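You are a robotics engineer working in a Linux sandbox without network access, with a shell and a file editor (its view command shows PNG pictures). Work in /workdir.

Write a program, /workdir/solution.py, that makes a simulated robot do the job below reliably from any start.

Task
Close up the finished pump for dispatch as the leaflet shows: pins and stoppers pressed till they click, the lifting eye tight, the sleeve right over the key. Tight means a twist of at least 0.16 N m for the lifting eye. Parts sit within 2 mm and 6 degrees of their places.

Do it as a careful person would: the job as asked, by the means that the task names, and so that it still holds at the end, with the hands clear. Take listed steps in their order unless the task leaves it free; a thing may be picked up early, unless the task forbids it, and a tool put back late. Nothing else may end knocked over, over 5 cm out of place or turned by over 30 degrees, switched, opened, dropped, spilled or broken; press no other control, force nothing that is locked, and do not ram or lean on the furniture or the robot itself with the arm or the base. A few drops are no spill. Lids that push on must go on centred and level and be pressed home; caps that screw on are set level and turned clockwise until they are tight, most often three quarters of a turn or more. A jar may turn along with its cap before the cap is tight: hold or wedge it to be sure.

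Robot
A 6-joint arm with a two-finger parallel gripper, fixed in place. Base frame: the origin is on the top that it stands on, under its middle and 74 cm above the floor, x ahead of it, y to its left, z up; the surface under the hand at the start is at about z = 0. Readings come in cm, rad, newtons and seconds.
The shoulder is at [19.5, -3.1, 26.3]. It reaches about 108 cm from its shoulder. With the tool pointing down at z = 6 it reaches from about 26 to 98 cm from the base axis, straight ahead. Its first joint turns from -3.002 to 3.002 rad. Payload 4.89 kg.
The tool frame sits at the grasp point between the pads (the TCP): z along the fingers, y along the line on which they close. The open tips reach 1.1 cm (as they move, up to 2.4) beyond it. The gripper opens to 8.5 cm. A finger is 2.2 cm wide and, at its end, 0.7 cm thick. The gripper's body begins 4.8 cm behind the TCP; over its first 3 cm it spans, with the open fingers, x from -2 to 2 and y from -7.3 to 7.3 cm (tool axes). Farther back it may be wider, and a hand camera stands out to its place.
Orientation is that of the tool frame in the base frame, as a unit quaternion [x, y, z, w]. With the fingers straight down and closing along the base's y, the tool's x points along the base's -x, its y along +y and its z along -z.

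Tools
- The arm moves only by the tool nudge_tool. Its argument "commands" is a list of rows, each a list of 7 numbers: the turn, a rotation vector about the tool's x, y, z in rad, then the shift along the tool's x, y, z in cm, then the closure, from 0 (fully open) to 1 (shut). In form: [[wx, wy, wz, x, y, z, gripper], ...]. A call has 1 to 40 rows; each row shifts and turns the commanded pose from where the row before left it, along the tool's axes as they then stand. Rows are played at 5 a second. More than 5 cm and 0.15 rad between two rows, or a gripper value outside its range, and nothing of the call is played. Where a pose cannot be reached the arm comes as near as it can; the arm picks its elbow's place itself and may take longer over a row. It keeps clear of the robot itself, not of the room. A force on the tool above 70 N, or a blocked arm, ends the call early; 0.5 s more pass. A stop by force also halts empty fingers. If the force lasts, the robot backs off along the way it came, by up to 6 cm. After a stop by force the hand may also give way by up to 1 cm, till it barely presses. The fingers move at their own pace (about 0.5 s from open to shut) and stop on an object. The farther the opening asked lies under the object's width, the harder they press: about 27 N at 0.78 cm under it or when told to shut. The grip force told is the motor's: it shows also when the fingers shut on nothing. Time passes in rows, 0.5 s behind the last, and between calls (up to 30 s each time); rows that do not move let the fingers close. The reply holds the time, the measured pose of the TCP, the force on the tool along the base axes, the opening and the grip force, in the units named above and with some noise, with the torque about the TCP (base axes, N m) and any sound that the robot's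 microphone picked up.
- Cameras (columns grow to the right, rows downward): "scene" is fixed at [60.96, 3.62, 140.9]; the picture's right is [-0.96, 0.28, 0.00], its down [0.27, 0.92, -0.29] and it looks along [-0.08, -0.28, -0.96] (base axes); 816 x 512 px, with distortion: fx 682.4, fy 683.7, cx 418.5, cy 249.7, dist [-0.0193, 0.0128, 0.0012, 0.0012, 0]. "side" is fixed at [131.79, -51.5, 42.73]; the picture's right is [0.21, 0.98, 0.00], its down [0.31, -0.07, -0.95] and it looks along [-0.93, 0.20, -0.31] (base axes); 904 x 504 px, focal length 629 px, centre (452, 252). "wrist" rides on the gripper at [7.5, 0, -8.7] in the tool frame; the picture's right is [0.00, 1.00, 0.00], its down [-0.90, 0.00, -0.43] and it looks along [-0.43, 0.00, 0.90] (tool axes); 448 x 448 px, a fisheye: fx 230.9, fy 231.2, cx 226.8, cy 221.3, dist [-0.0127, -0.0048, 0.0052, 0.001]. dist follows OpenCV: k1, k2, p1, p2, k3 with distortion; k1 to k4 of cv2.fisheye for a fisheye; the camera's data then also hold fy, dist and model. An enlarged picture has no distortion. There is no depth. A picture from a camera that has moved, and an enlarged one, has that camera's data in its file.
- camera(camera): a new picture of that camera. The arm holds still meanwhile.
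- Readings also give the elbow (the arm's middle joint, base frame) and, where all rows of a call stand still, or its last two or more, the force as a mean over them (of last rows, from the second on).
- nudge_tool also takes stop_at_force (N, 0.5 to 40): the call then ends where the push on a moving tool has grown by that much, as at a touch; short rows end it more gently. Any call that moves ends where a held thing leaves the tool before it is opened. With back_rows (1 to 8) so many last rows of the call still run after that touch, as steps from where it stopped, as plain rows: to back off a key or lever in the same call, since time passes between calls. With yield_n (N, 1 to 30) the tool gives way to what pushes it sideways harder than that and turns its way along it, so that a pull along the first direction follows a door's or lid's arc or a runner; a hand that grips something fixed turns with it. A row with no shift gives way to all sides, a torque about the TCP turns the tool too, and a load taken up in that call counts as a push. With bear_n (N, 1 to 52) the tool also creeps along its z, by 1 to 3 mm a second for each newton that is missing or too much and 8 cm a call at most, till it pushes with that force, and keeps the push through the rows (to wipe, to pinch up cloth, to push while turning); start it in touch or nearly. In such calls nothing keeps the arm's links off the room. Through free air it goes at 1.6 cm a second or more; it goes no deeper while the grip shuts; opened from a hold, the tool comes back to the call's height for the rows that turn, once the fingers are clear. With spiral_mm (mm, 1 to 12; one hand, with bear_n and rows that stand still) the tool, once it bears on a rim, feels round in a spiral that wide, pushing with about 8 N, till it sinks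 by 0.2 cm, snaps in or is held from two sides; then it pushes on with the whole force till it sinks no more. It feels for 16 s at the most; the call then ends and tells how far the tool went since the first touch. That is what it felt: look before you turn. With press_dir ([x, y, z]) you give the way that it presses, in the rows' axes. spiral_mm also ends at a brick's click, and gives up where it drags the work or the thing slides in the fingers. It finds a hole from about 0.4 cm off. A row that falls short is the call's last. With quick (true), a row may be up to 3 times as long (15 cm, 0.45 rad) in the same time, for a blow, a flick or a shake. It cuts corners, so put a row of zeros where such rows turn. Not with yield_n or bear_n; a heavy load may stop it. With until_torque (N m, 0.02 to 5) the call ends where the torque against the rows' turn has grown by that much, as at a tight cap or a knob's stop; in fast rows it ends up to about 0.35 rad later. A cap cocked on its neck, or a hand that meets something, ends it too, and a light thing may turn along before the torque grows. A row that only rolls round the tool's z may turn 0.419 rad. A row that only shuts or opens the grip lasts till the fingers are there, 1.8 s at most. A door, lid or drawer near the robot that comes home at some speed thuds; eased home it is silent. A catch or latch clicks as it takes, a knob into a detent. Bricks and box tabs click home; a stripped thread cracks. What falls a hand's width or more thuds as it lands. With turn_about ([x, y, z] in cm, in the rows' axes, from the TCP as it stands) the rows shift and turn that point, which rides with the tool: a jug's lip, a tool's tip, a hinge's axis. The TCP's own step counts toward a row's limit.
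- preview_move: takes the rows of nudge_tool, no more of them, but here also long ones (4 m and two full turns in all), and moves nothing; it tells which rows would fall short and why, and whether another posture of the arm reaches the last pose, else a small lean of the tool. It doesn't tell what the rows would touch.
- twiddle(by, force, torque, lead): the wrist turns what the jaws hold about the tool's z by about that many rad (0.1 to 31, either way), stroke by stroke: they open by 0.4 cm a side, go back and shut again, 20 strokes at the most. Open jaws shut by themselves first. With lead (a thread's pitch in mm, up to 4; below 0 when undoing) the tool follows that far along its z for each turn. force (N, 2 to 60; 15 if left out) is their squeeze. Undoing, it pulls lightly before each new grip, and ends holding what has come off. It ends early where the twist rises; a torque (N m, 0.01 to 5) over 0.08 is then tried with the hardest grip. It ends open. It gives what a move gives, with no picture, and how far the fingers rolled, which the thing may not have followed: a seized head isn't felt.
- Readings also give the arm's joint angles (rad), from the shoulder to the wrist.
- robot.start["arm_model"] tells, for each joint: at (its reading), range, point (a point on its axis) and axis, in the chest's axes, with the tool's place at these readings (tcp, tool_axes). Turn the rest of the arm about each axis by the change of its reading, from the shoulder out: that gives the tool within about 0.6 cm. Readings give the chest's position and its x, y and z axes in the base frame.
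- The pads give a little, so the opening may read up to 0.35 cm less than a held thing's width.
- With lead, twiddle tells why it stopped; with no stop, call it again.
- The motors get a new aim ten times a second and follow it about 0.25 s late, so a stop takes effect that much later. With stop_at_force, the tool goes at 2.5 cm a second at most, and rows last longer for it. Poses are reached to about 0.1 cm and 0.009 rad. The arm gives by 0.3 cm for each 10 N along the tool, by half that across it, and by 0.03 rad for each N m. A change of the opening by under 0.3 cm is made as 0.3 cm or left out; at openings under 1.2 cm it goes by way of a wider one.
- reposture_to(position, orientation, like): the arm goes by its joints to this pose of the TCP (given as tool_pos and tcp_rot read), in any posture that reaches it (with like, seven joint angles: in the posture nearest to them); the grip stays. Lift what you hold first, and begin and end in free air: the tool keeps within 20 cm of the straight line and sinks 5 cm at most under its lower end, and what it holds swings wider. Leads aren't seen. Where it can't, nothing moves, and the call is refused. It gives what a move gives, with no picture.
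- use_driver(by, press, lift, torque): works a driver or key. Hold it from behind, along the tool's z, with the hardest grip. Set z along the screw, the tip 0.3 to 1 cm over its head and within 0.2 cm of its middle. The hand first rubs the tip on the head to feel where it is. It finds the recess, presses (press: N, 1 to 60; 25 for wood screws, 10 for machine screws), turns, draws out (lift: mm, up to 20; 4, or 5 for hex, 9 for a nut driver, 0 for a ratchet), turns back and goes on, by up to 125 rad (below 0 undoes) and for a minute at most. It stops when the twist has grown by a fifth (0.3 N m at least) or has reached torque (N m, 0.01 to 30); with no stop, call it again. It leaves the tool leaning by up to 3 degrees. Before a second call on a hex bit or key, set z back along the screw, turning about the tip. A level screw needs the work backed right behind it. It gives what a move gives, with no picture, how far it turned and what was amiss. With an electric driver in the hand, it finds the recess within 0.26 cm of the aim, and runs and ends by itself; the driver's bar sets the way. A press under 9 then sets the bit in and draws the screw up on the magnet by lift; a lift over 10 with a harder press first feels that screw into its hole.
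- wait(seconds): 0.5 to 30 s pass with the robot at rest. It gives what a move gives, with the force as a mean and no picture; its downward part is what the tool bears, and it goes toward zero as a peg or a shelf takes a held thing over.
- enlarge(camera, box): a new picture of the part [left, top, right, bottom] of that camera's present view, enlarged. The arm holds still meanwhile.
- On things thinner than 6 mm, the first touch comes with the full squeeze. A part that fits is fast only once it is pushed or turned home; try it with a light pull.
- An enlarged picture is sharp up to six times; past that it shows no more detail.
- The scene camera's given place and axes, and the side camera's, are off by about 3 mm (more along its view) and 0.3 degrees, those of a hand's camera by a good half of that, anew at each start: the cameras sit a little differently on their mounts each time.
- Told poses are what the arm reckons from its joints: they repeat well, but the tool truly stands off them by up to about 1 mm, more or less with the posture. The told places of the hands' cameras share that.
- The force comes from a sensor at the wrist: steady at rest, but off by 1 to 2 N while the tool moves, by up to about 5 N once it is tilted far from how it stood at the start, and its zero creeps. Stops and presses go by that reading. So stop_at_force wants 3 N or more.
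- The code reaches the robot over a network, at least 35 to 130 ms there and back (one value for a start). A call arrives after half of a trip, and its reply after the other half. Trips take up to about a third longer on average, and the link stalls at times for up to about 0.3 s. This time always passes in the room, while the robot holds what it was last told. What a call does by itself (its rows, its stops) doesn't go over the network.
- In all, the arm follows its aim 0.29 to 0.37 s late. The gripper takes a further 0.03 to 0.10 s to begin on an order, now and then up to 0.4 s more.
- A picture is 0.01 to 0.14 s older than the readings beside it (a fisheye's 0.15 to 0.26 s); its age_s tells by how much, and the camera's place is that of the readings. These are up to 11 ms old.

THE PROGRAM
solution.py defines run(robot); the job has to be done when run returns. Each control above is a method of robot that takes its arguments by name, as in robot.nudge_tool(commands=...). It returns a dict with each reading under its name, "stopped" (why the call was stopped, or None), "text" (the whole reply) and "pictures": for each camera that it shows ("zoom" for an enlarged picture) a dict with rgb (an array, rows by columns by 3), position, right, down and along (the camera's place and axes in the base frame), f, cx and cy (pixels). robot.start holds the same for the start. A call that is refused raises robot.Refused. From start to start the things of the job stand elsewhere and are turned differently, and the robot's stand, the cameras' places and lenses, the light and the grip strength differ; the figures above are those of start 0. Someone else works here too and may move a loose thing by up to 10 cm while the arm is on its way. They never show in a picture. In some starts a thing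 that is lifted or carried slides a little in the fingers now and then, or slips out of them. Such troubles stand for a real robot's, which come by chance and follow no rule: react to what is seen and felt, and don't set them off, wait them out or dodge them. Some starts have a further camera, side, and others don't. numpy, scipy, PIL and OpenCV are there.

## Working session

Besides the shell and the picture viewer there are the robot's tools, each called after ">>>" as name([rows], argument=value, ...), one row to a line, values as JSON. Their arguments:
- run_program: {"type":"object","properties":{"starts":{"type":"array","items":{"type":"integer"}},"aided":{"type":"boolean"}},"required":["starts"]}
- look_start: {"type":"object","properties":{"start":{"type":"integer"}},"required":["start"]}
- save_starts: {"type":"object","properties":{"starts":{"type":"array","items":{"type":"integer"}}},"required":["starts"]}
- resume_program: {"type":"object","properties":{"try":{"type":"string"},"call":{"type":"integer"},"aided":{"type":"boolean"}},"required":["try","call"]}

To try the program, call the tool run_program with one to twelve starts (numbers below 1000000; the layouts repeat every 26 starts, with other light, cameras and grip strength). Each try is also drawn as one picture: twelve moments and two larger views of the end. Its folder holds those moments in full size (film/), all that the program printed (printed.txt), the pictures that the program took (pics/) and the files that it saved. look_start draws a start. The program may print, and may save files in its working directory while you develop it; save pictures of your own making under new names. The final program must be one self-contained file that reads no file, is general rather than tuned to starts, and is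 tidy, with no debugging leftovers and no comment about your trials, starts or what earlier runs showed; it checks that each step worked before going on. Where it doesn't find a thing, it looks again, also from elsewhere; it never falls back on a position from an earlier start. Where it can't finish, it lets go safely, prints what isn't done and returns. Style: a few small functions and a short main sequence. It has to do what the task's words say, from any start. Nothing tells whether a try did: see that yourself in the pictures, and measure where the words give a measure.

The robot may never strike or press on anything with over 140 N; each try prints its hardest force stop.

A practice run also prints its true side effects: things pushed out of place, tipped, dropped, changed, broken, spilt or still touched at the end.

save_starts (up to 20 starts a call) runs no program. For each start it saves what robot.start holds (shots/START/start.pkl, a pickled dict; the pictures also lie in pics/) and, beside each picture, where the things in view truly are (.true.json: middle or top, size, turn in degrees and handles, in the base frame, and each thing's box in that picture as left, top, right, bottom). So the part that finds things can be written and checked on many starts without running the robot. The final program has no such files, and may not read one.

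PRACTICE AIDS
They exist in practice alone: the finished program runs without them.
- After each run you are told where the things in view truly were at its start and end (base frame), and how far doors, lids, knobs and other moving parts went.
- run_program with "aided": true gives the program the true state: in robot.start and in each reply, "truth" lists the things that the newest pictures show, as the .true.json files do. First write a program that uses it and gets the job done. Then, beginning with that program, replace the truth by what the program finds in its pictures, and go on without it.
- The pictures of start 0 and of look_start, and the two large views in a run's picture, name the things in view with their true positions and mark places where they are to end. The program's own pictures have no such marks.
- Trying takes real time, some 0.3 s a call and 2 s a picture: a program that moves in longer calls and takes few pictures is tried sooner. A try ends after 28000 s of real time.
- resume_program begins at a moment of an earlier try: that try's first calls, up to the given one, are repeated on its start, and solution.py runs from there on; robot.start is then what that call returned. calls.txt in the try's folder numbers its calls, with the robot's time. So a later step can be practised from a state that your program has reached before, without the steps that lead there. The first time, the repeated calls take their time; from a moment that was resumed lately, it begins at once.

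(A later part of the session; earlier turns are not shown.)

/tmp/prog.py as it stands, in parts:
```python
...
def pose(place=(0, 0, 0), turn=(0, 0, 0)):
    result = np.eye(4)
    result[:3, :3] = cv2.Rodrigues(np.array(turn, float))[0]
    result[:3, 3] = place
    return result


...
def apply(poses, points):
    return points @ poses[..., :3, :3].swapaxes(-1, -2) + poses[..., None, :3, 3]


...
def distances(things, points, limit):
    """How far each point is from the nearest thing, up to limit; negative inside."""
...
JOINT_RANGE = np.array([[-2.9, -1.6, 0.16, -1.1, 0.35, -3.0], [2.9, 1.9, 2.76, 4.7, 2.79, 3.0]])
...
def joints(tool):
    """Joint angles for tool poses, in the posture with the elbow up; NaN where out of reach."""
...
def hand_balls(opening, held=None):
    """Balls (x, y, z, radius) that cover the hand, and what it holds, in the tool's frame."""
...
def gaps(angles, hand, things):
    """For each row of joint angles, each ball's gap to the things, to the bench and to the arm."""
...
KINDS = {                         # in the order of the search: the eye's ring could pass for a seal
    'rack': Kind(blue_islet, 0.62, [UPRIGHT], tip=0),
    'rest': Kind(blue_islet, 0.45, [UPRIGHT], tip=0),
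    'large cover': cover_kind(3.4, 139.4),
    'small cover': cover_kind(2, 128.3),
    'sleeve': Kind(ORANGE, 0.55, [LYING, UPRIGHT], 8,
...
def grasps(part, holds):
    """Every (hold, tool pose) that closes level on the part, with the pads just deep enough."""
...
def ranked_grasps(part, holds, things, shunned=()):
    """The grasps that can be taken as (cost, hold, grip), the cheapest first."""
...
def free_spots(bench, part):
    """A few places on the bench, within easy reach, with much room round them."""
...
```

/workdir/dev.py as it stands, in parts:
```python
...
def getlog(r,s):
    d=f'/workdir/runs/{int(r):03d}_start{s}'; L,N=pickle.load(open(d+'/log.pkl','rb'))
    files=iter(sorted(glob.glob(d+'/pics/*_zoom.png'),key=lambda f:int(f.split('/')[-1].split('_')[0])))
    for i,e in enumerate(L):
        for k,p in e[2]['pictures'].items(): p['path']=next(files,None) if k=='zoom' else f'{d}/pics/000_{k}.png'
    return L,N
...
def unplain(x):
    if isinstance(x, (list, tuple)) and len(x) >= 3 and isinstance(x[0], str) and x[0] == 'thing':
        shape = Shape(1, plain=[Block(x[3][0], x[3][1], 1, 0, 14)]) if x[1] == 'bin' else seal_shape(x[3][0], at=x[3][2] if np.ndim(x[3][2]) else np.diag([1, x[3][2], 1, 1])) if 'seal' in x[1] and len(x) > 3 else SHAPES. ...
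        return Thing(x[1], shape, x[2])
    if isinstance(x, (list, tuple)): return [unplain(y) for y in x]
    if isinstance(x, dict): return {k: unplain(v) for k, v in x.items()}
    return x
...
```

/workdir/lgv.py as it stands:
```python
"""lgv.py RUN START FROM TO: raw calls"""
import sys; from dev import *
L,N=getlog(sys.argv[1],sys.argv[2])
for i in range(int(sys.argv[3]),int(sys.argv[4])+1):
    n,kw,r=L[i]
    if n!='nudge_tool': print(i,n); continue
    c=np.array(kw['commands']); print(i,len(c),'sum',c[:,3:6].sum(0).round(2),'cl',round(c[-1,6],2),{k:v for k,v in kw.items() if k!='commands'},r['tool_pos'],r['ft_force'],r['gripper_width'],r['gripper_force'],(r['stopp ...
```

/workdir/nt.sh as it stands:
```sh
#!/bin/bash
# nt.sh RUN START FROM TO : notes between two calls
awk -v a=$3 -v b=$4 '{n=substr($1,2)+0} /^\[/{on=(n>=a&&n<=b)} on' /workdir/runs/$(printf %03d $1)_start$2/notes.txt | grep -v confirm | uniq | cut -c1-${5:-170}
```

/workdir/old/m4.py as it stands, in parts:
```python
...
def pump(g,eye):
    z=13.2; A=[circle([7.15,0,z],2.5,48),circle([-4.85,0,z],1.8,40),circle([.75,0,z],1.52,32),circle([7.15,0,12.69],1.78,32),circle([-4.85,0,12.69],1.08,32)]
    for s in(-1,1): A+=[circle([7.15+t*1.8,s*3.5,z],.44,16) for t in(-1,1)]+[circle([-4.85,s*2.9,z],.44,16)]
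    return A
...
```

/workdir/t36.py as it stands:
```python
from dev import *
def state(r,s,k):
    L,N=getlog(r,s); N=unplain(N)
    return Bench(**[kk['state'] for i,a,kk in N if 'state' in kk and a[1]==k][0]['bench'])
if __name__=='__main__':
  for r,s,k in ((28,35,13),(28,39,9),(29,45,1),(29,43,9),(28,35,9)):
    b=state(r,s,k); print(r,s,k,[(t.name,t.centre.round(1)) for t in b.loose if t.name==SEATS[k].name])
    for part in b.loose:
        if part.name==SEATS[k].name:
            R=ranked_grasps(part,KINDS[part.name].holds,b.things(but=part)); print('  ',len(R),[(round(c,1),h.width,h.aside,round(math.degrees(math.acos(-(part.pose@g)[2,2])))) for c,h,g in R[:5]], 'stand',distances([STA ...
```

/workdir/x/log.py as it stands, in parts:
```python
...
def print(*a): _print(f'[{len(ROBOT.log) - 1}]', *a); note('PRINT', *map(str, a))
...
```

```bash
cd /workdir && ./nt.sh 31 89 135 565 190 | grep -v -E "rank|free|leads"
```

```text
[137] press 0.09 [0.7 1.  2.1] True True 0.0
[142] examine pin 0.83 0.86 [0.83 0.53 0.32 0.31] [0.07 0.09 0.07] [-0.   -0.01 -0.  ]
[142] examine pin 0.83 0.8 [0.83 0.53 0.32 0.31] [0.07 0.09 0.07] [-0.   -0.01 -0.  ]
[142] STATE 5 pin 90
[142] PLAN pin 2.35 True [ 34.28 -26.74   0.7 ] width 1.4 tilts [60. 30.]
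[145] hover pin 0.72 [-0.06  0.02 -0.  ]  0.72 1.0
[149] gripped 1.37 21.0 1.4 [-0.04 -0.04 -0.02] True
[152] hand pin 0.66 [ 0.29 -0.06  0.01] [ 0.    0.01 -0.  ] slid 0.61 [ 0.35 -0.06 -0.05] [ 0.    0.01 -0.  ] 21.2
[152] pump [ 0.04 -0.07 -0.05]
[155] in [-0.06 -0.01  0.68] 0.64 [-0.5  1.8  9.4] False False 21.4
[162] press 0.1 [0.9 0.1 1.8] True True 0.0
[167] examine pin 0.72 0.81 [0.72 0.72 0.41 0.25] [-0.04 -0.03  0.27] [-0.02  0.   -0.  ]
[167] examine pin 0.72 0.63 [0.72 0.72 0.41 0.25] [-0.04 -0.03  0.27] [-0.02  0.   -0.  ]
[167] PRINT pin: the pin does not sit right
[171] examine pin 0.77 0.78 [0.77 0.76 0.51 0.26] [-0.01 -0.02  0.29] [ 0.01  0.04 -0.01]
[171] examine pin 0.77 0.76 [0.77 0.76 0.51 0.26] [-0.01 -0.02  0.29] [ 0.01  0.04 -0.01]
[171] PLAN pin 2.0 True [ 28.7  -48.5   13.68] width 1.4 tilts [15. 17.]
[174] hover pin 0.89 [-0.04  0.03 -0.  ]  0.9 1.0
[178] gripped 1.39 21.2 1.4 [0.01 0.07 0.1 ] True
[179] HEARD heard: pop
[181] hand pin 0.37 [0.09 0.08 0.  ] [-0.   -0.   -0.01] slid 0.28 [0.08 0.09 0.1 ] [-0.   -0.   -0.01] 19.3
[181] pump [ 0.04 -0.05  0.02]
[184] in [-0.07  0.03  1.74] 0 [-0.7  0.9  1.8] True False 19.3
[185] SPIRAL  [0.0, 0.0, 1.0]]
stopped in row 3: it sank and bears again, or is held from two sides; the commanded pose is now the measured one
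[185] in [-0.04 -0.01  0.86] 0 [0.04 0.94 6.66] True False 19.2
[186] in [-0.05 -0.01  0.86] 0 [-1.08  2.31  9.18] False False 19.2
[193] press 0.08 [-0.2  1.5  2.4] True True 0.0
[198] examine pin 0.74 0.76 [0.74 0.7  0.23 0.26] [ 0.07 -0.02  0.17] [ 0.    0.01 -0.  ]
[198] examine pin 0.74 0.72 [0.74 0.7  0.23 0.26] [ 0.07 -0.02  0.17] [ 0.    0.01 -0.  ]
[198] STATE 6 pin 97
[198] PLAN pin 7.42 False [ 36.16 -33.37   0.7 ] width 2.85 tilts [0. 0.]
[201] hover pin 0.61 [-0.07  0.13 -0.  ]  0.61 1.0
[205] gripped 2.83 18.7 2.85 [-0.02 -0.01  0.05] True
[217] locate pin 0.54 [ 15.13 -44.28   0.68] [-0.03 -1.    0.  ]
[217] PLAN pin 4.4 True [ 15.13 -44.28   0.68] width 1.4 tilts [30. 60.]
[220] hover pin 0.72 [-0.02  0.08 -0.  ]  0.72 1.0
[223] gripped 1.37 18.8 1.4 [ 0.07 -0.06 -0.04] True
[226] hand pin 0.58 [ 0.12 -0.08  0.01] [ 0.01 -0.   -0.02] slid 0.67 [-0.01 -0.08  0.19] [ 0.01 -0.01 -0.03] 19.2
[226] pump [ 0.   -0.02 -0.  ]
[229] in [ 0.04 -0.04  0.68] 0.73 [-4.3 -2.6  8. ] False False 19.0
[235] press 0.09 [-1.   0.5  1.5] True True 0.0
[240] examine pin 0.79 0.88 [0.79 0.48 0.42 0.31] [0.06 0.04 0.01] [-0.01 -0.    0.  ]
[240] examine pin 0.79 0.71 [0.79 0.48 0.42 0.31] [0.06 0.04 0.01] [-0.01 -0.    0.  ]
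[240] STATE 7 pin 127
[240] PLAN pin 5.91 True [ 16.2 -28.8   0.7] width 1.4 tilts [ 0. 90.]
[244] hover pin 0.62 [-0.04  0.13 -0.  ]  0.62 1.0
[247] gripped 1.37 20.8 1.4 [-0.03  0.04  0.05] True
[248] PRINT pin: there is no clear way
[259] locate pin 0.56 [ 15.16 -44.23   0.67] [-0.86  0.5   0.  ]
[263] examine pin 0.1 0.2 [0.06 0.09 0.1  0.1 ] [-0.51 -0.31  1.07] [ 0.01  0.   -0.  ]
[263] examine pin 0.1 0.0 [0.06 0.09 0.1  0.1 ] [-0.51 -0.31  1.07] [ 0.01  0.   -0.  ]
[274] SURVEY 0 lacks [] 150
[274] PLAN pin 4.22 True [ 15.22 -44.33   0.67] width 1.4 tilts [ 0. 90.]
[277] hover pin 0.58 [-0.17  0.05 -0.  ]  0.57 1.0
[281] gripped 1.37 18.6 1.4 [-0.02 -0.02  0.03] True
[282] PRINT pin: there is no clear way
[293] locate pin 0.49 [ 15.25 -43.93   0.61] [-0.87  0.5  -0.  ]
[297] locate pin 0.62 [  9.05 -34.19   0.7 ] [0.72 0.69 0.  ]
[301] locate pin 0.04 [ 12.46 -52.59   2.5 ] [ 0.55  0.74 -0.39]
[305] examine pin 0.16 0.08 [ 0.16  0.09 -0.02 -0.  ] [ 0.23 -0.15  0.06] [-0.01 -0.   -0.  ]
[305] examine pin 0.16 0.24 [ 0.16  0.09 -0.02 -0.  ] [ 0.23 -0.15  0.06] [-0.01 -0.   -0.  ]
[321] locate pin 0.58 [ 15.26 -43.87   0.52] [-0.88  0.48  0.05]
[321] SURVEY 0 lacks [] 196
[321] PLAN pin 7.47 True [  9.3  -34.31   0.7 ] width 1.4 tilts [ 0. 90.]
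[324] hover pin 0.67 [-0.16  0.18  0.  ]  0.68 1.0
[325] PRINT pin: the arm was stopped: out of reach
[329] examine pin 0.17 0.29 [ 0.17  0.12  0.15 -0.05] [ 0.22 -0.11 -0.01] [ 0.02 -0.02 -0.  ]
[329] examine pin 0.17 0.05 [ 0.17  0.12  0.15 -0.05] [ 0.22 -0.11 -0.01] [ 0.02 -0.02 -0.  ]
[345] locate pin 0.62 [  9.09 -34.2    0.7 ] [0.71 0.7  0.  ]
[345] SURVEY 0 lacks [] 213
[345] PLAN pin 9.18 False [  9.09 -34.2    0.7 ] width 2.85 tilts [15. 15.]
[348] hover pin 0.82 [-0.04 -0.03 -0.  ]  0.82 1.0
[352] gripped 2.83 19.2 2.85 [-0.01  0.04 -0.06] True
[364] locate pin 0.7 [  2.71 -51.58   0.63] [0.52 0.85 0.  ]
[364] PLAN pin 4.0 True [  2.71 -51.58   0.63] width 1.4 tilts [30. 60.]
[367] hover pin 0.56 [-0.08  0.01  0.  ]  0.56 1.0
[370] gripped 1.37 19.7 1.4 [ 0.01  0.01 -0.05] True
[373] hand pin 0.81 [-0.08 -0.1   0.  ] [ 0.    0.01 -0.01] slid 0.79 [ 0.22 -0.1  -0.41] [ 0.    0.03 -0.  ] 18.7
[373] pump [-0.   -0.01  0.05]
[376] in [0.04 0.04 0.66] 0.71 [-3.8  0.7 12.3] False False 18.9
[383] press 0.08 [-0.1  0.7  3. ] True True 0.0
[388] examine pin 0.76 0.75 [0.76 0.76 0.24 0.21] [ 0.05 -0.04  0.13] [-0.02  0.02 -0.01]
[388] examine pin 0.76 0.77 [0.76 0.76 0.24 0.21] [ 0.05 -0.04  0.13] [-0.02  0.02 -0.01]
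[388] STATE 8 pin 241
[388] PLAN pin 4.26 True [ 15.3  -43.98   0.52] width 1.4 tilts [15. 72.]
[391] hover pin 0.73 [-0.01  0.13  0.  ]  0.73 1.0
[395] gripped 1.37 20.6 1.4 [0.01 0.04 0.06] True
[398] hand pin 0.6 [-0.05 -0.09 -0.  ] [ 0.   -0.   -0.02] slid 0.61 [-0.06 -0.09  0.01] [ 0.    0.   -0.02] 21.6
[398] pump [-0.   -0.    0.07]
[401] in [0.03 0.04 1.68] 0.78 [-2.4 -0.1  0.7] True False 21.2
[402] SPIRAL  [0.0, 0.0, 1.0]]
stopped in row 3: it sank and bears again, or is held from two sides; the commanded pose is now the measured one
[402] in [ 0.23 -0.09  0.69] 0.78 [-2.57 -0.49  5.73] True False 18.4
[409] press 0.09 [-0.5  0.4  2.3] True True 0.0
[414] examine pin 0.84 0.85 [0.84 0.45 0.36 0.32] [-0.01  0.09  0.  ] [-0. -0.  0.]
[414] examine pin 0.84 0.82 [0.84 0.45 0.36 0.32] [-0.01  0.09  0.  ] [-0. -0.  0.]
[414] STATE 9 pin 244
[414] PLAN pin 11.15 False [ 17.85 -11.75   0.7 ] width 2.85 tilts [45. 15.]
[417] hover pin 0.79 [-0.18  0.16 -0.  ]  0.79 1.0
[421] gripped 2.81 18.9 2.85 [-0.03  0.01  0.04] True
[433] locate pin 0.45 [ 15.15 -44.26   0.64] [ 0.51 -0.86  0.  ]
[437] locate pin 0.08 [ 12.13 -54.57   6.  ] [-0.16 -0.16 -0.97]
[441] locate pin 0.04 [  3.52 -44.2    0.7 ] [-0.26 -0.97  0.  ]
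[441] PRINT pin: no pin is to be had
[445] examine pin 0.08 0.08 [0.07 0.01 0.06 0.08] [-0.23 -0.53  1.72] [ 0.    0.01 -0.  ]
[459] locate pin 0.62 [ 15.09 -44.23   0.68] [ 0.55 -0.84  0.  ]
[459] SURVEY 0 lacks [] 287
[459] PLAN pin 7.59 False [ 15.09 -44.23   0.68] width 2.85 tilts [15. 15.]
[462] hover pin 0.69 [ 0.03  0.09 -0.  ]  0.68 1.0
[465] gripped 2.83 19.5 2.85 [ 0.01 -0.05  0.03] True
[477] locate pin 0.37 [ 15.93 -44.31   0.48] [-0.01 -0.99  0.12]
[481] locate pin 0.1 [ 12.9  -54.5    6.25] [-0.92  0.4  -0.07]
[485] locate pin 0.36 [ 25.92 -45.59  13.5 ] [ 0.11 -0.21  0.97]
[485] PRINT pin: no pin is to be had
[489] examine pin 0.06 0.03 [ 0.06  0.04 -0.03 -0.04] [ 0.07 -0.2   0.08] [ 0.01 -0.02 -0.  ]
[489] examine pin 0.06 0.09 [ 0.06  0.04 -0.03 -0.04] [ 0.07 -0.2   0.08] [ 0.01 -0.02 -0.  ]
[503] locate pin 0.48 [ 15.97 -44.23   0.63] [-0.01 -1.   -0.03]
[507] locate pin 0.17 [ 13.03 -55.52   8.02] [0.56 0.6  0.58]
[511] locate pin 0.09 [ 12.59 -51.61   4.93] [ 0.64  0.77 -0.09]
[517] SCAN 6 lacks [] 346
[517] SURVEY 6 lacks [] 346
[517] PLAN pin 3.78 True [ 16.13 -44.28   0.7 ] width 1.4 tilts [30. 60.]
[520] hover pin 0.72 [-0.18  0.08  0.  ]  0.72 1.0
[523] gripped 1.37 18.8 1.4 [0.13 0.04 0.04] True
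[525] HEARD stopped in row 6: the held thing left the tool; the commanded pose is now the measured one
[525] PRINT pin: the arm was stopped: stopped in row 6: the held thing left the tool; the commanded pose is now the measured one
[529] examine pin 0.08 0.14 [0.04 0.08 0.   0.04] [ 0.66 -0.2   0.52] [ 0.   -0.01 -0.01]
[529] examine pin 0.08 0.02 [0.04 0.08 0.   0.04] [ 0.66 -0.2   0.52] [ 0.   -0.01 -0.01]
[543] locate pin 0.62 [ 20.77 -51.24   1.31] [ 0.    0.01 -1.  ]
[543] SURVEY 0 lacks [] 362
[543] PRINT pin: no pin is to be had
[547] examine pin 0.06 0.02 [ 0.06  0.01 -0.04 -0.01] [0.25 0.03 0.04] [-0.02 -0.02  0.  ]
[547] examine pin 0.06 0.1 [ 0.06  0.01 -0.04 -0.01] [0.25 0.03 0.04] [-0.02 -0.02  0.  ]
[560] locate pin 0.5 [ 20.8  -51.26   1.27] [ 0.01  0.01 -1.  ]
[560] SURVEY 0 lacks [] 375
[560] PRINT pin: no pin is to be had
[564] examine pin 0.06 0.1 [0.02 0.03 0.   0.06] [-0.25 -0.58  1.65] [ 0.   -0.01 -0.  ]
[564] examine pin 0.06 0.02 [0.02 0.03 0.   0.06] [-0.25 -0.58  1.65] [ 0.   -0.01 -0.  ]
```

```bash
cd /workdir && export OPENBLAS_NUM_THREADS=1 && cat vw.py | head -40; python vw.py 31 83 '390,397,399,401,403,422,571' 4 420
```

```text
"""vw.py RUN START 'tags or call numbers' [cols] [size] : overlays of the logged pictures -> v/a.png"""
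from dev import *
def pictures(r,s):
    L,N=getlog(r,s); N=unplain(N); M=E=pose(); F=[]
    for i,a,k in N:
        if 'mount' in k: M,E=k['mount'],k['scene']
        if 'state' in k: M,E=k['state']['arm']['mount_error'],k['state']['arm']['scene_error']; F=k['state']['bench']['fitted']
        if 'pump' in k: k['fitted']=[f.at(k['pump']@f.pose) for f in F] if isinstance(k['pump'],np.ndarray) else []
        if 'camera' in k:
            i=[j for j in range(i,0,-1) if L[j][0]=='enlarge'][k['back']//2]
            yield i,a,k,Picture(shot_of(L[i]),k['camera'],[fingers(k['screens'],k['w'])])
        elif 'thing' in k and L[i][0]=='enlarge':
            sh=shot_of(L[i]); wrist=L[i][1]['camera']=='wrist'
            p=Picture(sh,campose(sh)@M if wrist else E@campose(sh),[fingers(k['tool'],k['w'])] if 'tool' in k else [])
            yield i,a,k,p
if __name__=='__main__':
    want=sys.argv[3].split(','); size=int(sys.argv[5]) if len(sys.argv)>5 else 448; ims=[]
    for s in sys.argv[2].split(','):
      for i,a,k,p in pictures(sys.argv[1],s):
        if any(w==str(i) or (not w.isdigit() and ' '.join(str(x) for x in a[:2]).startswith(w)) for w in want):
            T=[k['thing']]+([thing('pump',k['pump']),*k['fitted']] if 'pump' in k else []); kk=size/min(p.size)
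            im=draw(p,T,T,k=kk); x=(im.shape[1]-size)//2; ims.append(label(im[:size,x:x+size],f'{s}:{i} {a[0]} {a[1] if isinstance(a[1],str) else ""} {[round(float(x),2) for x in a if isinstance(x,float)][:1]}'))
    sheet(ims,int(sys.argv[4]) if len(sys.argv)>4 else 4,'v/a.png')
```

View /workdir/v/a.png

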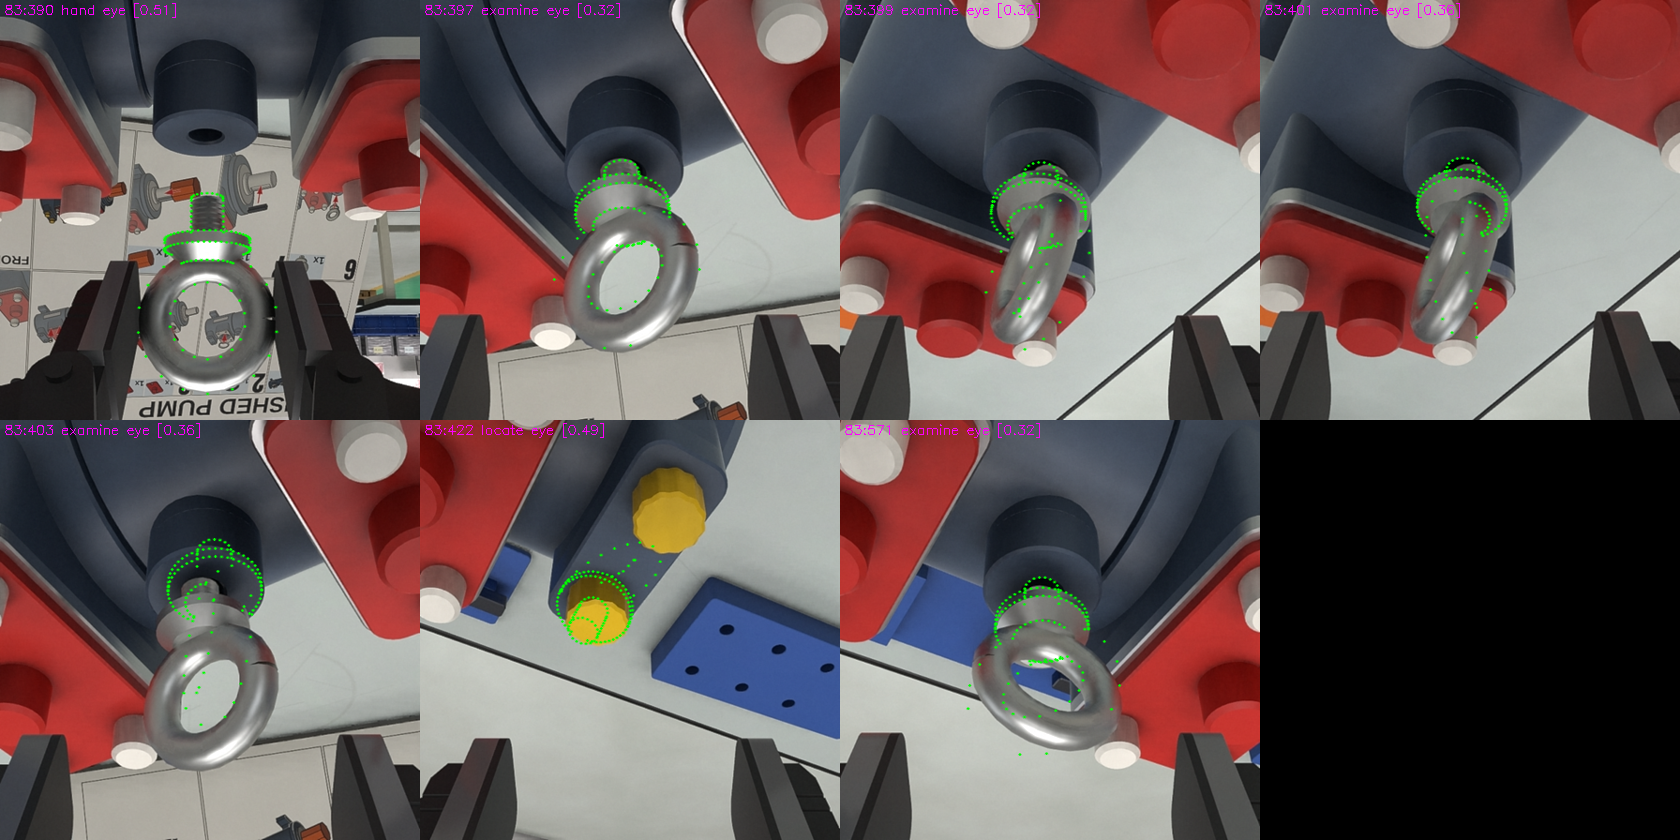

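```bash
cd /workdir && ./nt.sh 31 83 1020 1130 190 | grep -v -E "rank|free|leads"; python lgv.py 31 83 391 395 | cut -c1-400; grep -h "examine eye" runs/03[01]_start*/notes.txt | cut -c1-120 | awk 'NR%2==1' | head -70
```

```text
[1025] locate eye 0.08 [68.77 21.44  8.35] [-0.58  0.06  0.82]
[1029] locate eye 0.22 [65.71 22.98  5.68] [ 0.96  0.27 -0.11]
[1033] locate eye 0.22 [73.9  19.96  6.57] [ 0.44 -0.38  0.81]
[1039] locate eye 0.03 [79.92  9.53  0.95] [ 0.79 -0.57 -0.21]
[1047] locate eye 0.06 [ 52.57 -10.83   3.52] [ 0.54 -0.56  0.62]
[1051] locate eye 0.49 [55.86 -4.47 15.55] [-0.01  0.01  1.  ]
[1051] SURVEY 113 lacks [] 2199
[1051] PLAN eye 0.67 True [55.86 -4.47 15.55] width 0.88 tilts [0. 1.]
[1054] hover eye 0.62 [-0.03 -0.01 -0.  ]  0.62 1.0
[1058] gripped 0.89 27.8 0.88 [ 0.05 -0.04  0.02] True
[1059] PRINT eye: the arm was stopped: stopped in row 2: the force on the tool passed its limit at 70 N (the readings are from after the stop); the commanded pose is now the measured one
[1060] HEARD heard: thud
[1060] HEARD stopped in row 8: the held thing left the tool; the commanded pose is now the measured one
[1060] PRINT eye: the arm was stopped: stopped in row 8: the held thing left the tool; the commanded pose is now the measured one
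[1064] examine eye 0.11 0.11 [0.05 0.11 0.03 0.03] [ 0.48 -0.42  0.39] [-0.   -0.04  2.97]
[1075] locate eye 0.56 [69.13  9.1   0.97] [-0.95 -0.23 -0.21]
[1075] SURVEY 0 lacks [] 2227
[1075] PLAN eye 5.74 True [69.13  9.1   0.97] width 3.8 tilts [15. 87.]
[1078] hover eye 0.8 [0.01 0.01 0.  ]  0.8 1.0
[1082] gripped 3.79 27.1 3.8 [-0.01 -0.   -0.08] True
[1085] hand eye 0.69 [-0.02  0.01 -0.  ] [-0.    0.01 -0.  ] slid 0.66 [-0.02  0.02 -0.01] [-0.    0.01 -0.  ] 27.2
[1085] pump [ 0.03 -0.03 -0.03]
[1088] in [-0.03  0.05  0.91] 0.8 [ 1.4 -0.4 -3.5] True False 27.4
[1094] examine eye 0.47 0.55 [0.3  0.39 0.47 0.35] [0.01 0.12 0.92] [ 0.01 -0.01  1.5 ]
[1094] examine eye 0.47 0.4 [0.3  0.39 0.47 0.35] [0.01 0.12 0.92] [ 0.01 -0.01  1.5 ]
[1100] stroke [55.78 -4.6  18.86] 0.89 [-4.  -1.2  4.5] [-0.04  0.02  0.06] 
[1106] stroke [55.81 -4.49 18.79] 0.89 [1.5 4.5 3.7] [-0.13  0.19  0.06] 
[1112] stroke [55.8  -4.51 18.68] 0.89 [-4.2  3.4  2. ] [-0.16  0.04  0.07] 
[1118] stroke [55.76 -4.58 18.61] 0.89 [-4.5 -1.5  1.6] [-0.09  0.03  0.06] 
[1124] stroke [55.83 -4.47 18.48] 0.89 [-1.9  1.9  4. ] [-0.11  0.05  0.07] 
[1130] stroke [55.79 -4.52 18.33] 0.89 [-3.5 -1.5  1.8] [-0.05  0.03  0.05] 
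391 2 sum [ 0.92 -0.05  0.94] cl 0.65 {} [55.85, -6.24, 18.0] [0.6, -2.0, -1.2] 3.77 27.8 
392 2 sum [-0.04  0.02  0.  ] cl 0.65 {} [55.84, -6.23, 18.0] [0.8, -2.0, -1.1] 3.77 27.1 
393 12 sum [0.8  0.01 0.72] cl 0.65 {'stop_at_force': 4} [55.87, -6.14, 17.26] [0.7, -1.6, 0.6] 3.77 28.0 stopped in row 11: the force on the tool changed by as much as was ask
394 1 sum [0. 0. 0.] cl 0.45 {} [55.87, -6.14, 17.26] [0.2, -1.9, -0.3] 4.68 0.1 
395 3 sum [-2.26 -0.   -5.98] cl 0.45 {} [55.81, -9.14, 22.95] [0.4, -1.7, -0.8] 4.68 0.0 
[368] examine eye 0.17 0.24 [ 0.17 -0.07 -0.06 -0.08] [ 0.05 -0.43 -0.08] [ 0.05 -0.01 -0.04]
[416] examine eye 0.6 0.52 [0.18 0.29 0.6  0.17] [0.01 0.01 0.89] [-0.   -0.    1.69]
[500] examine eye 0.63 0.55 [ 0.63  0.39  0.16 -0.01] [-0.    0.01  0.01] [0.   0.   1.84]
[482] examine eye 0.04 0.17 [ 0.04  0.   -0.06 -0.1 ] [0.31 0.02 0.02] [ 0.05 -0.01  2.2 ]
[512] examine eye 0.58 0.53 [0.19 0.25 0.58 0.25] [0.   0.01 0.91] [ 0.   -0.    1.65]
[593] examine eye 0.52 0.52 [ 0.52  0.32  0.17 -0.01] [0.   0.02 0.02] [-0.01 -0.01  1.74]
[375] examine eye 0.51 0.41 [0.19 0.2  0.51 0.17] [0.   0.   0.87] [0.   0.01 1.45]
[458] examine eye 0.6 0.62 [0.6  0.38 0.26 0.15] [ 0.01  0.   -0.03] [-0.01  0.    1.59]
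[494] examine eye 0.64 0.62 [0.16 0.31 0.64 0.22] [0.01 0.01 0.88] [-0.01 -0.    2.14]
[576] examine eye 0.57 0.49 [0.57 0.19 0.16 0.07] [ 0.01  0.01 -0.03] [ 0.  -0.   2.3]
[356] examine eye 0.64 0.59 [0.14 0.4  0.64 0.28] [-0.    0.01  0.88] [ 0.01 -0.01  2.62]
[431] examine eye 0.67 0.73 [0.67 0.39 0.28 0.13] [-0.    0.01 -0.01] [ 0.01 -0.02  2.76]
[372] examine eye 0.12 0.17 [ 0.12 -0.09 -0.05 -0.04] [-0.03  0.34  0.1 ] [-0.02 -0.    0.55]
[396] examine eye 0.08 0.09 [ 0.08 -0.05 -0.01 -0.02] [-0.01  0.31  0.01] [-0.02  0.02  1.57]
[419] examine eye 0.12 0.13 [ 0.12 -0.06 -0.06 -0.05] [-0.01  0.32  0.01] [-0.01  0.02  1.43]
[468] examine eye 0.55 0.5 [0.29 0.29 0.55 0.25] [ 0.01 -0.01  0.89] [ 0.   -0.01  1.47]
[548] examine eye 0.54 0.49 [0.54 0.25 0.12 0.03] [ 0.   -0.02 -0.01] [ 0.   -0.01  1.59]
[416] examine eye 0.61 0.56 [0.2  0.28 0.61 0.28] [-0.    0.02  0.9 ] [-0.    0.    1.46]
[499] examine eye 0.6 0.58 [0.6  0.43 0.24 0.01] [-0.   -0.01  0.02] [-0.    0.    1.32]
[427] examine eye 0.57 0.64 [0.24 0.31 0.57 0.21] [-0.01  0.01  0.89] [-0.    0.01  1.67]
[510] examine eye 0.46 0.43 [ 0.46  0.27  0.19 -0.03] [-0.01  0.02 -0.02] [-0.01  0.    2.17]
[496] examine eye 0.65 0.58 [0.29 0.4  0.65 0.27] [ 0.03 -0.01  0.95] [-0.01 -0.01  2.9 ]
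[577] examine eye 0.64 0.62 [0.64 0.34 0.22 0.1 ] [ 0.01 -0.02  0.05] [ 0.01  0.01 -0.02]
[502] examine eye 0.56 0.5 [0.28 0.34 0.56 0.23] [-0.01  0.02  0.91] [ 0.01 -0.01  1.63]
[585] examine eye 0.62 0.53 [0.62 0.26 0.3  0.18] [-0.01  0.01  0.02] [0.   0.01 1.71]
[478] examine eye 0.55 0.54 [0.24 0.3  0.55 0.37] [-0.02 -0.03  0.91] [0.   0.01 1.93]
[560] examine eye 0.6 0.64 [0.6  0.25 0.22 0.11] [-0.01 -0.02  0.02] [0.   0.   2.05]
[379] examine eye 0.61 0.54 [0.31 0.27 0.61 0.14] [-0.02  0.03  0.9 ] [0.   0.   1.68]
[461] examine eye 0.54 0.57 [0.54 0.28 0.2  0.14] [ 0.01  0.02 -0.  ] [ 0.01 -0.01  1.54]
[579] examine eye 0.11 0.19 [ 0.11  0.   -0.03 -0.03] [0.2  0.24 0.05] [0.03 0.   3.02]
[626] examine eye 0.67 0.59 [0.28 0.36 0.67 0.23] [-0.02 -0.02  0.92] [-0.   -0.01  2.94]
[708] examine eye 0.63 0.62 [0.63 0.29 0.16 0.06] [-0.02 -0.02  0.02] [ 0.    0.   -0.05]
[399] examine eye 0.32 0.51 [0.17 0.18 0.32 0.32] [0.03 0.07 1.25] [-0.03  0.03  1.48]
[403] examine eye 0.36 0.38 [0.2  0.36 0.15 0.33] [-0.54 -0.33  0.36] [-0.01  0.01  2.35]
[435] examine eye 0.32 0.41 [0.27 0.24 0.32 0.2 ] [ 0.01 -0.09  1.01] [-0.01  0.04  2.36]
[534] examine eye 0.31 0.4 [0.25 0.24 0.31 0.21] [ 0.   -0.09  1.  ] [0.   0.05 2.35]
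[552] examine eye 0.3 0.4 [0.24 0.26 0.3  0.21] [-0.01 -0.09  1.  ] [0.01 0.04 2.36]
[571] examine eye 0.32 0.38 [0.27 0.29 0.32 0.21] [ 0.03 -0.08  1.01] [-0.01  0.03  2.36]
[595] examine eye 0.34 0.44 [0.18 0.34 0.18 0.26] [-0.54 -0.33  0.33] [ 0.   -0.01  1.58]
[696] examine eye 0.34 0.4 [0.22 0.24 0.34 0.2 ] [ 0.04 -0.07  1.01] [-0.01  0.01  2.24]
[804] examine eye 0.35 0.49 [0.18 0.35 0.26 0.27] [-0.49 -0.3   0.39] [-0.01  0.01  1.6 ]
[828] examine eye 0.35 0.42 [0.22 0.28 0.35 0.2 ] [ 0.02 -0.08  1.01] [0.   0.04 2.36]
[927] examine eye 0.24 0.48 [0.21 0.24 0.16 0.21] [-0.41 -0.27  0.49] [-0.01  0.01  1.62]
[1064] examine eye 0.11 0.11 [0.05 0.11 0.03 0.03] [ 0.48 -0.42  0.39] [-0.   -0.04  2.97]
[1094] examine eye 0.47 0.55 [0.3  0.39 0.47 0.35] [0.01 0.12 0.92] [ 0.01 -0.01  1.5 ]
[1175] examine eye 0.59 0.57 [ 0.59  0.46  0.16 -0.01] [0.03 0.1  0.09] [ 0.   -0.01  1.62]
[394] examine eye 0.6 0.59 [0.18 0.29 0.6  0.25] [ 0.01 -0.    0.9 ] [-0.   -0.01  1.69]
[477] examine eye 0.57 0.5 [0.57 0.3  0.14 0.07] [ 0.01 -0.03  0.01] [-0.01 -0.01  1.82]
[352] examine eye 0.62 0.57 [0.21 0.35 0.62 0.28] [0.02 0.05 0.87] [0.   0.01 1.58]
[434] examine eye 0.56 0.54 [0.56 0.24 0.09 0.03] [ 0.01  0.04 -0.03] [0.   0.01 1.71]
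[358] examine eye 0.66 0.63 [0.27 0.37 0.66 0.28] [-0.   -0.02  0.9 ] [-0.01  0.01  2.01]
[441] examine eye 0.65 0.58 [ 0.65  0.24  0.13 -0.03] [-0.01 -0.03  0.01] [-0.   -0.    2.11]
[397] examine eye 0.06 0.07 [ 0.06 -0.02 -0.08 -0.06] [-0.42  0.06 -0.11] [-0.01 -0.02  1.16]
[427] examine eye 0.63 0.59 [0.33 0.38 0.63 0.27] [ 0.02 -0.    0.92] [ 0.   -0.01  1.44]
[510] examine eye 0.59 0.53 [0.59 0.26 0.14 0.06] [0.02 0.   0.01] [ 0.   -0.01  1.61]
[439] examine eye 0.05 0.25 [ 0.05  0.05  0.01 -0.01] [ 0.11 -0.71  0.42] [ 0.05 -0.02  1.06]
[458] examine eye 0.1 0.25 [ 0.08  0.1  -0.02  0.  ] [-0.05 -0.55  0.35] [ 0.03 -0.04  2.3 ]
[472] examine eye 0.08 0.24 [ 0.07  0.08 -0.04 -0.02] [-0.09 -0.59  0.42] [ 0.01 -0.01  2.4 ]
[486] examine eye 0.2 0.21 [ 0.2   0.08 -0.04  0.01] [ 0.27  0.16 -0.14] [-0.    0.03  2.57]
[500] examine eye 0.06 0.12 [ 0.06  0.06 -0.04  0.04] [ 0.16  0.04 -0.05] [0.01 0.03 2.56]
[514] examine eye 0.11 0.17 [ 0.11  0.06 -0.06  0.02] [ 0.22  0.1  -0.06] [0.01 0.04 2.56]
[528] examine eye 0.08 0.24 [ 0.07  0.08 -0.03  0.01] [-0.04 -0.54  0.35] [ 0.03 -0.03  2.3 ]
[542] examine eye 0.1 0.15 [ 0.1   0.07 -0.05  0.01] [ 0.2   0.09 -0.06] [0.02 0.04 2.56]
[556] examine eye 0.1 0.16 [ 0.1   0.07 -0.03  0.02] [ 0.22  0.09 -0.06] [0.01 0.05 2.57]
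[570] examine eye 0.1 0.25 [ 0.08  0.1  -0.05  0.01] [-0.17 -0.68  0.54] [-0.01 -0.04  2.38]
[584] examine eye 0.07 0.23 [ 0.07  0.07 -0.02 -0.  ] [-0.08 -0.59  0.43] [ 0.04 -0.02  2.33]
[598] examine eye 0.07 0.12 [ 0.07  0.07 -0.04  0.01] [ 0.18  0.05 -0.05] [0.02 0.03 2.57]
[612] examine eye 0.07 0.24 [ 0.06  0.07 -0.05  0.01] [-0.11 -0.63  0.46] [-0.01 -0.01  2.34]
[626] examine eye 0.09 0.14 [ 0.09  0.07 -0.04  0.  ] [ 0.21  0.08 -0.08] [0.01 0.05 2.57]
[640] examine eye 0.17 0.17 [ 0.17  0.07 -0.03  0.02] [-0.14 -0.34  0.05] [ 0.02 -0.01  2.55]
```

```bash
cd /workdir && grep -E "\] (pump|examine)" runs/031_start83/notes.txt | awk '/pump/ || NR%2' | cut -c1-150 | head -40; echo;  grep -E "\] (pump|examine)" runs/031_start89/notes.txt | cut -c1-150 | head -24
```

```text
[15] pump [55.1  -4.5   0.01] [ 0.12  0.07 -0.05]
[59] examine large seal 0.02 0.21136546
[92] pump [ 0.04 -0.02 -0.03]
[101] examine large seal 0.02 0.0072090626
[111] pump [ 0.04  0.03 -0.02]
[120] examine small seal 0.02 0.013484716
[129] pump [ 0.09  0.02 -0.02]
[139] examine large cover 0.93 0.97 [0.93 0.92 0.42] [ 0.04 -0.03 -0.02] [ 0.  0. -0.]
[149] pump [-0.01  0.03 -0.01]
[158] examine small cover 0.93 0.89 [0.93 0.68 0.56] [ 0.   -0.03 -0.02] [0.   0.   0.01]
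[168] pump [-0.01  0.05  0.02]
[184] examine pin 0.84 0.9 [0.84 0.82 0.46 0.33] [-0.02  0.07  0.1 ] [0.01 0.   0.  ]
[194] pump [ 0.02 -0.02  0.  ]
[210] examine pin 0.84 0.86 [0.84 0.5  0.35 0.19] [ 0.06 -0.03 -0.03] [-0.01  0.    0.  ]
[220] pump [ 0.03 -0.03  0.  ]
[236] examine pin 0.86 0.83 [0.86 0.55 0.38 0.3 ] [-0.03  0.04  0.08] [-0.01 -0.    0.01]
[246] pump [-0.04  0.07  0.01]
[262] examine pin 0.78 0.8 [0.78 0.45 0.3  0.21] [ 0.05 -0.04 -0.04] [-0.01  0.   -0.  ]
[272] pump [-0.01  0.01 -0.03]
[286] examine pin 0.88 0.85 [0.88 0.88 0.38 0.36] [-0.02  0.05  0.13] [-0.01  0.01 -0.01]
[296] pump [ 0.01  0.08 -0.  ]
[312] examine pin 0.85 0.8 [0.85 0.55 0.38 0.31] [-0.   -0.03  0.  ] [ 0.   -0.01 -0.  ]
[322] pump [ 0.04 -0.04  0.02]
[336] examine stopper 0.9 0.9 [0.9  0.9  0.56] [-0.06  0.02  0.06] [-0.01  0.   -0.  ]
[346] pump [-0.   -0.01 -0.01]
[361] examine stopper 0.89 0.89 [0.89 0.88 0.48] [-0.01 -0.01 -0.03] [0.01 0.   0.  ]
[390] pump [-0.03  0.04  0.04]
[399] examine eye 0.32 0.51 [0.17 0.18 0.32 0.32] [0.03 0.07 1.25] [-0.03  0.03  1.48]
[403] examine eye 0.36 0.38 [0.2  0.36 0.15 0.33] [-0.54 -0.33  0.36] [-0.01  0.01  2.35]
[435] examine eye 0.32 0.41 [0.27 0.24 0.32 0.2 ] [ 0.01 -0.09  1.01] [-0.01  0.04  2.36]
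[534] examine eye 0.31 0.4 [0.25 0.24 0.31 0.21] [ 0.   -0.09  1.  ] [0.   0.05 2.35]
[552] examine eye 0.3 0.4 [0.24 0.26 0.3  0.21] [-0.01 -0.09  1.  ] [0.01 0.04 2.36]
[571] examine eye 0.32 0.38 [0.27 0.29 0.32 0.21] [ 0.03 -0.08  1.01] [-0.01  0.03  2.36]
[595] examine eye 0.34 0.44 [0.18 0.34 0.18 0.26] [-0.54 -0.33  0.33] [ 0.   -0.01  1.58]
[696] examine eye 0.34 0.4 [0.22 0.24 0.34 0.2 ] [ 0.04 -0.07  1.01] [-0.01  0.01  2.24]
[804] examine eye 0.35 0.49 [0.18 0.35 0.26 0.27] [-0.49 -0.3   0.39] [-0.01  0.01  1.6 ]
[828] examine eye 0.35 0.42 [0.22 0.28 0.35 0.2 ] [ 0.02 -0.08  1.01] [0.   0.04 2.36]
[927] examine eye 0.24 0.48 [0.21 0.24 0.16 0.21] [-0.41 -0.27  0.49] [-0.01  0.01  1.62]
[1064] examine eye 0.11 0.11 [0.05 0.11 0.03 0.03] [ 0.48 -0.42  0.39] [-0.   -0.04  2.97]
[1085] pump [ 0.03 -0.03 -0.03]

[15] pump [ 34.94 -49.79  -0.11] [ 0.03  0.01 -0.06]
[49] pump [-0.04 -0.01  0.01]
[57] examine large seal 0.02 0.010692596
[57] examine large seal 0.02 0.010692596
[67] pump [-0.08 -0.04  0.  ]
[76] examine small seal 0.03 0.008399487
[76] examine small seal 0.03 0.008399487
[86] pump [ 0.01 -0.04  0.03]
[97] examine large cover 0.92 0.95 [0.92 0.82 0.45] [0.04 0.05 0.07] [-0.  0. -0.]
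[97] examine large cover 0.92 0.88 [0.92 0.82 0.45] [0.04 0.05 0.07] [-0.  0. -0.]
[107] pump [-0.04 -0.01  0.01]
[117] examine small cover 0.92 0.95 [0.92 0.69 0.54] [0.02 0.05 0.01] [-0.  0.  0.]
[117] examine small cover 0.92 0.89 [0.92 0.69 0.54] [0.02 0.05 0.01] [-0.  0.  0.]
[127] pump [-0.04 -0.06 -0.03]
[142] examine pin 0.83 0.86 [0.83 0.53 0.32 0.31] [0.07 0.09 0.07] [-0.   -0.01 -0.  ]
[142] examine pin 0.83 0.8 [0.83 0.53 0.32 0.31] [0.07 0.09 0.07] [-0.   -0.01 -0.  ]
[152] pump [ 0.04 -0.07 -0.05]
[167] examine pin 0.72 0.81 [0.72 0.72 0.41 0.25] [-0.04 -0.03  0.27] [-0.02  0.   -0.  ]
[167] examine pin 0.72 0.63 [0.72 0.72 0.41 0.25] [-0.04 -0.03  0.27] [-0.02  0.   -0.  ]
[171] examine pin 0.77 0.78 [0.77 0.76 0.51 0.26] [-0.01 -0.02  0.29] [ 0.01  0.04 -0.01]
[171] examine pin 0.77 0.76 [0.77 0.76 0.51 0.26] [-0.01 -0.02  0.29] [ 0.01  0.04 -0.01]
[181] pump [ 0.04 -0.05  0.02]
[198] examine pin 0.74 0.76 [0.74 0.7  0.23 0.26] [ 0.07 -0.02  0.17] [ 0.    0.01 -0.  ]
[198] examine pin 0.74 0.72 [0.74 0.7  0.23 0.26] [ 0.07 -0.02  0.17] [ 0.    0.01 -0.  ]
```

```bash
cd /workdir && export OPENBLAS_NUM_THREADS=1 && python vw.py 31 89 '433,477,503,520,543,560' 4 420 && cp v/a.png v/b.png && python vw.py 31 88 '452,454,466,468' 4 420 && python - <<'EOF'
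import cv2,numpy as np
a,b=cv2.imread('/workdir/v/a.png'),cv2.imread('/workdir/v/b.png'); cv2.imwrite('/workdir/v/a.png',np.vstack([a,b]))
EOF
cat > t37.py <<'EOF'
from t36 import *
def later(r,s,k,call):
    L,N=getlog(r,s); N=unplain(N); b=state(r,s,k)
    t=[kk['thing'] for i,a,kk in N if i==call and a[0]=='locate'][0]
    b.loose=[x for x in b.loose if x.name!=t.name]+[t]
    return b,t
def why(b,part):
    things=b.things(but=part); print((inv(b.pump.pose)@part.pose).round(2))
    print([(t.name,(inv(b.pump.pose)@t.pose)[:3,3].round(1)) for t in things if norm(t.centre-part.centre)<35 and t in b.loose+b.fixed])
    for hold,tool in grasps(part,KINDS[part.name].holds):
        q=joints(tool); hand=hand_balls(hold.wide)
        if np.isnan(q).any(): continue
        g=[(gaps(q,hand,[t])[0].min(),t.name,gaps(q,hand,[t])[0].argmin()) for t in things]; gg=gaps(q,hand,[])
        self_=(distances([part],apply(tool,hand[:,:3]),5)-hand[:,3]).min()
        if min(g)[0]>-1.2 and gg[1].min()>-1: print(hold.width,hold.aside,(inv(b.pump.pose)@tool)[:3,2].round(2),(inv(b.pump.pose)@tool)[:3,0].round(2),'%.2f %s %d'%min(g),'bench %.2f arm %.1f self %.2f'%(gg[1].min(),gg[2].min(),self_),'joints',np.minimum(q-JOINT_RANGE[0],JOINT_RANGE[1]-q).min().round(2))
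if __name__=='__main__':
    b,t=later(31,88,12,454); why(b,t)
    b,t=later(31,89,9,543); R=ranked_grasps(t,KINDS['pin'].holds,b.things(but=t)); print(len(R),[(round(c,1),h.width,round(math.degrees(math.acos(-(t.pose@g)[2,2])))) for c,h,g in R[:12]]); print(free_spots(b,t)); print((inv(b.pump.pose)@t.pose).round(2),[(x.name,(inv(b.pump.pose)@x.pose)[:3,3].round(1)) for x in b.fixed])
EOF
python t37.py
```

```text
[[ 0.21 -0.11 -0.97  0.17]
 [-0.02 -0.99  0.11 -4.82]
 [-0.98  0.   -0.21  1.28]
 [ 0.    0.    0.    1.  ]]
[('leaflet', array([-2. , 22.4, -0. ])), ('rack', array([28.2, -9.9,  0. ])), ('rest', array([ -3.2, -12.8,   0. ])), ('sleeve', array([-20.8,   1.7,   2.5])), ('key', array([  3. , -12.2,   1.4]))]
5.3 0.0 [ 0.05  0.5  -0.87] [-0.09 -0.86 -0.5 ] -1.14 pump 40 bench 0.09 arm 5.8 self 0.46 joints 0.58
5.3 0.0 [ 0.05  0.5  -0.87] [0.09 0.86 0.5 ] -1.14 pump 92 bench 0.09 arm 5.8 self 0.46 joints 0.58
5.3 0.0 [ 0.07  0.61 -0.79] [-0.09 -0.78 -0.62] -0.73 pump 40 bench 0.09 arm 5.7 self 0.46 joints 0.62
5.3 0.0 [ 0.07  0.61 -0.79] [0.09 0.78 0.62] -0.73 pump 92 bench 0.09 arm 5.7 self 0.46 joints 0.62
5.3 0.0 [ 0.08  0.7  -0.71] [-0.08 -0.7  -0.71] -0.69 pump 29 bench 0.09 arm 5.6 self 0.46 joints 0.6
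5.3 0.0 [-0.17  0.69 -0.71] [ 0.17 -0.69 -0.71] -0.88 pump 89 bench 0.09 arm 5.8 self 0.57 joints 0.39
5.3 0.0 [ 0.08  0.7  -0.71] [0.08 0.7  0.71] -0.69 pump 54 bench 0.09 arm 5.6 self 0.46 joints 0.6
5.3 0.0 [-0.17  0.69 -0.71] [-0.17  0.69  0.71] -0.88 pump 43 bench 0.09 arm 5.8 self 0.57 joints 0.75
5.3 0.0 [ 0.09  0.79 -0.6 ] [0.07 0.6  0.8 ] -0.68 pump 54 bench 0.09 arm 5.5 self 0.45 joints 0.53
5.3 0.0 [-0.2   0.77 -0.6 ] [-0.15  0.58  0.8 ] -0.57 pump 59 bench 0.09 arm 5.7 self 0.58 joints 0.71
5.3 0.0 [ 0.09  0.86 -0.5 ] [0.05 0.5  0.87] -0.67 pump 54 bench 0.10 arm 5.4 self 0.44 joints 0.47
5.3 0.0 [ 0.39  0.77 -0.5 ] [0.22 0.45 0.87] -1.00 pump 92 bench 0.10 arm 5.2 self 0.56 joints 0.3
5.3 0.0 [-0.21  0.84 -0.5 ] [-0.12  0.48  0.87] -0.65 pump 59 bench 0.10 arm 5.7 self 0.60 joints 0.67
76 [(np.float64(2.7), 1.4, 15), (np.float64(2.8), 1.4, 15), (np.float64(2.8), 1.4, 15), (np.float64(2.8), 1.4, 15), (np.float64(2.8), 1.4, 15), (np.float64(3.0), 1.4, 0), (np.float64(3.0), 1.4, 15), (np.float64(3.1), 1.4, 15), (np.float64(3.3), 1.4, 30), (np.float64(3.3), 1.4, 30), (np.float64(3.3), 1.4, 0), (np.float64(3.5), 1.4, 30)]
[array([  2.413, -51.283,  -0.   ]), array([ -0.435, -42.804,  -0.   ]), array([ 15.124, -44.182,  -0.   ]), array([ 23.668, -69.618,  -0.   ])]
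[[ 0.72  0.69  0.    9.03]
 [ 0.69 -0.72 -0.01 11.02]
 [-0.    0.01 -1.    1.22]
 [ 0.    0.    0.    1.  ]] [('leaflet', array([-7. , 23.8,  0. ])), ('bin', array([-52.,  45.,  -0.])), ('bin', array([43., 33., -0.]))]
```

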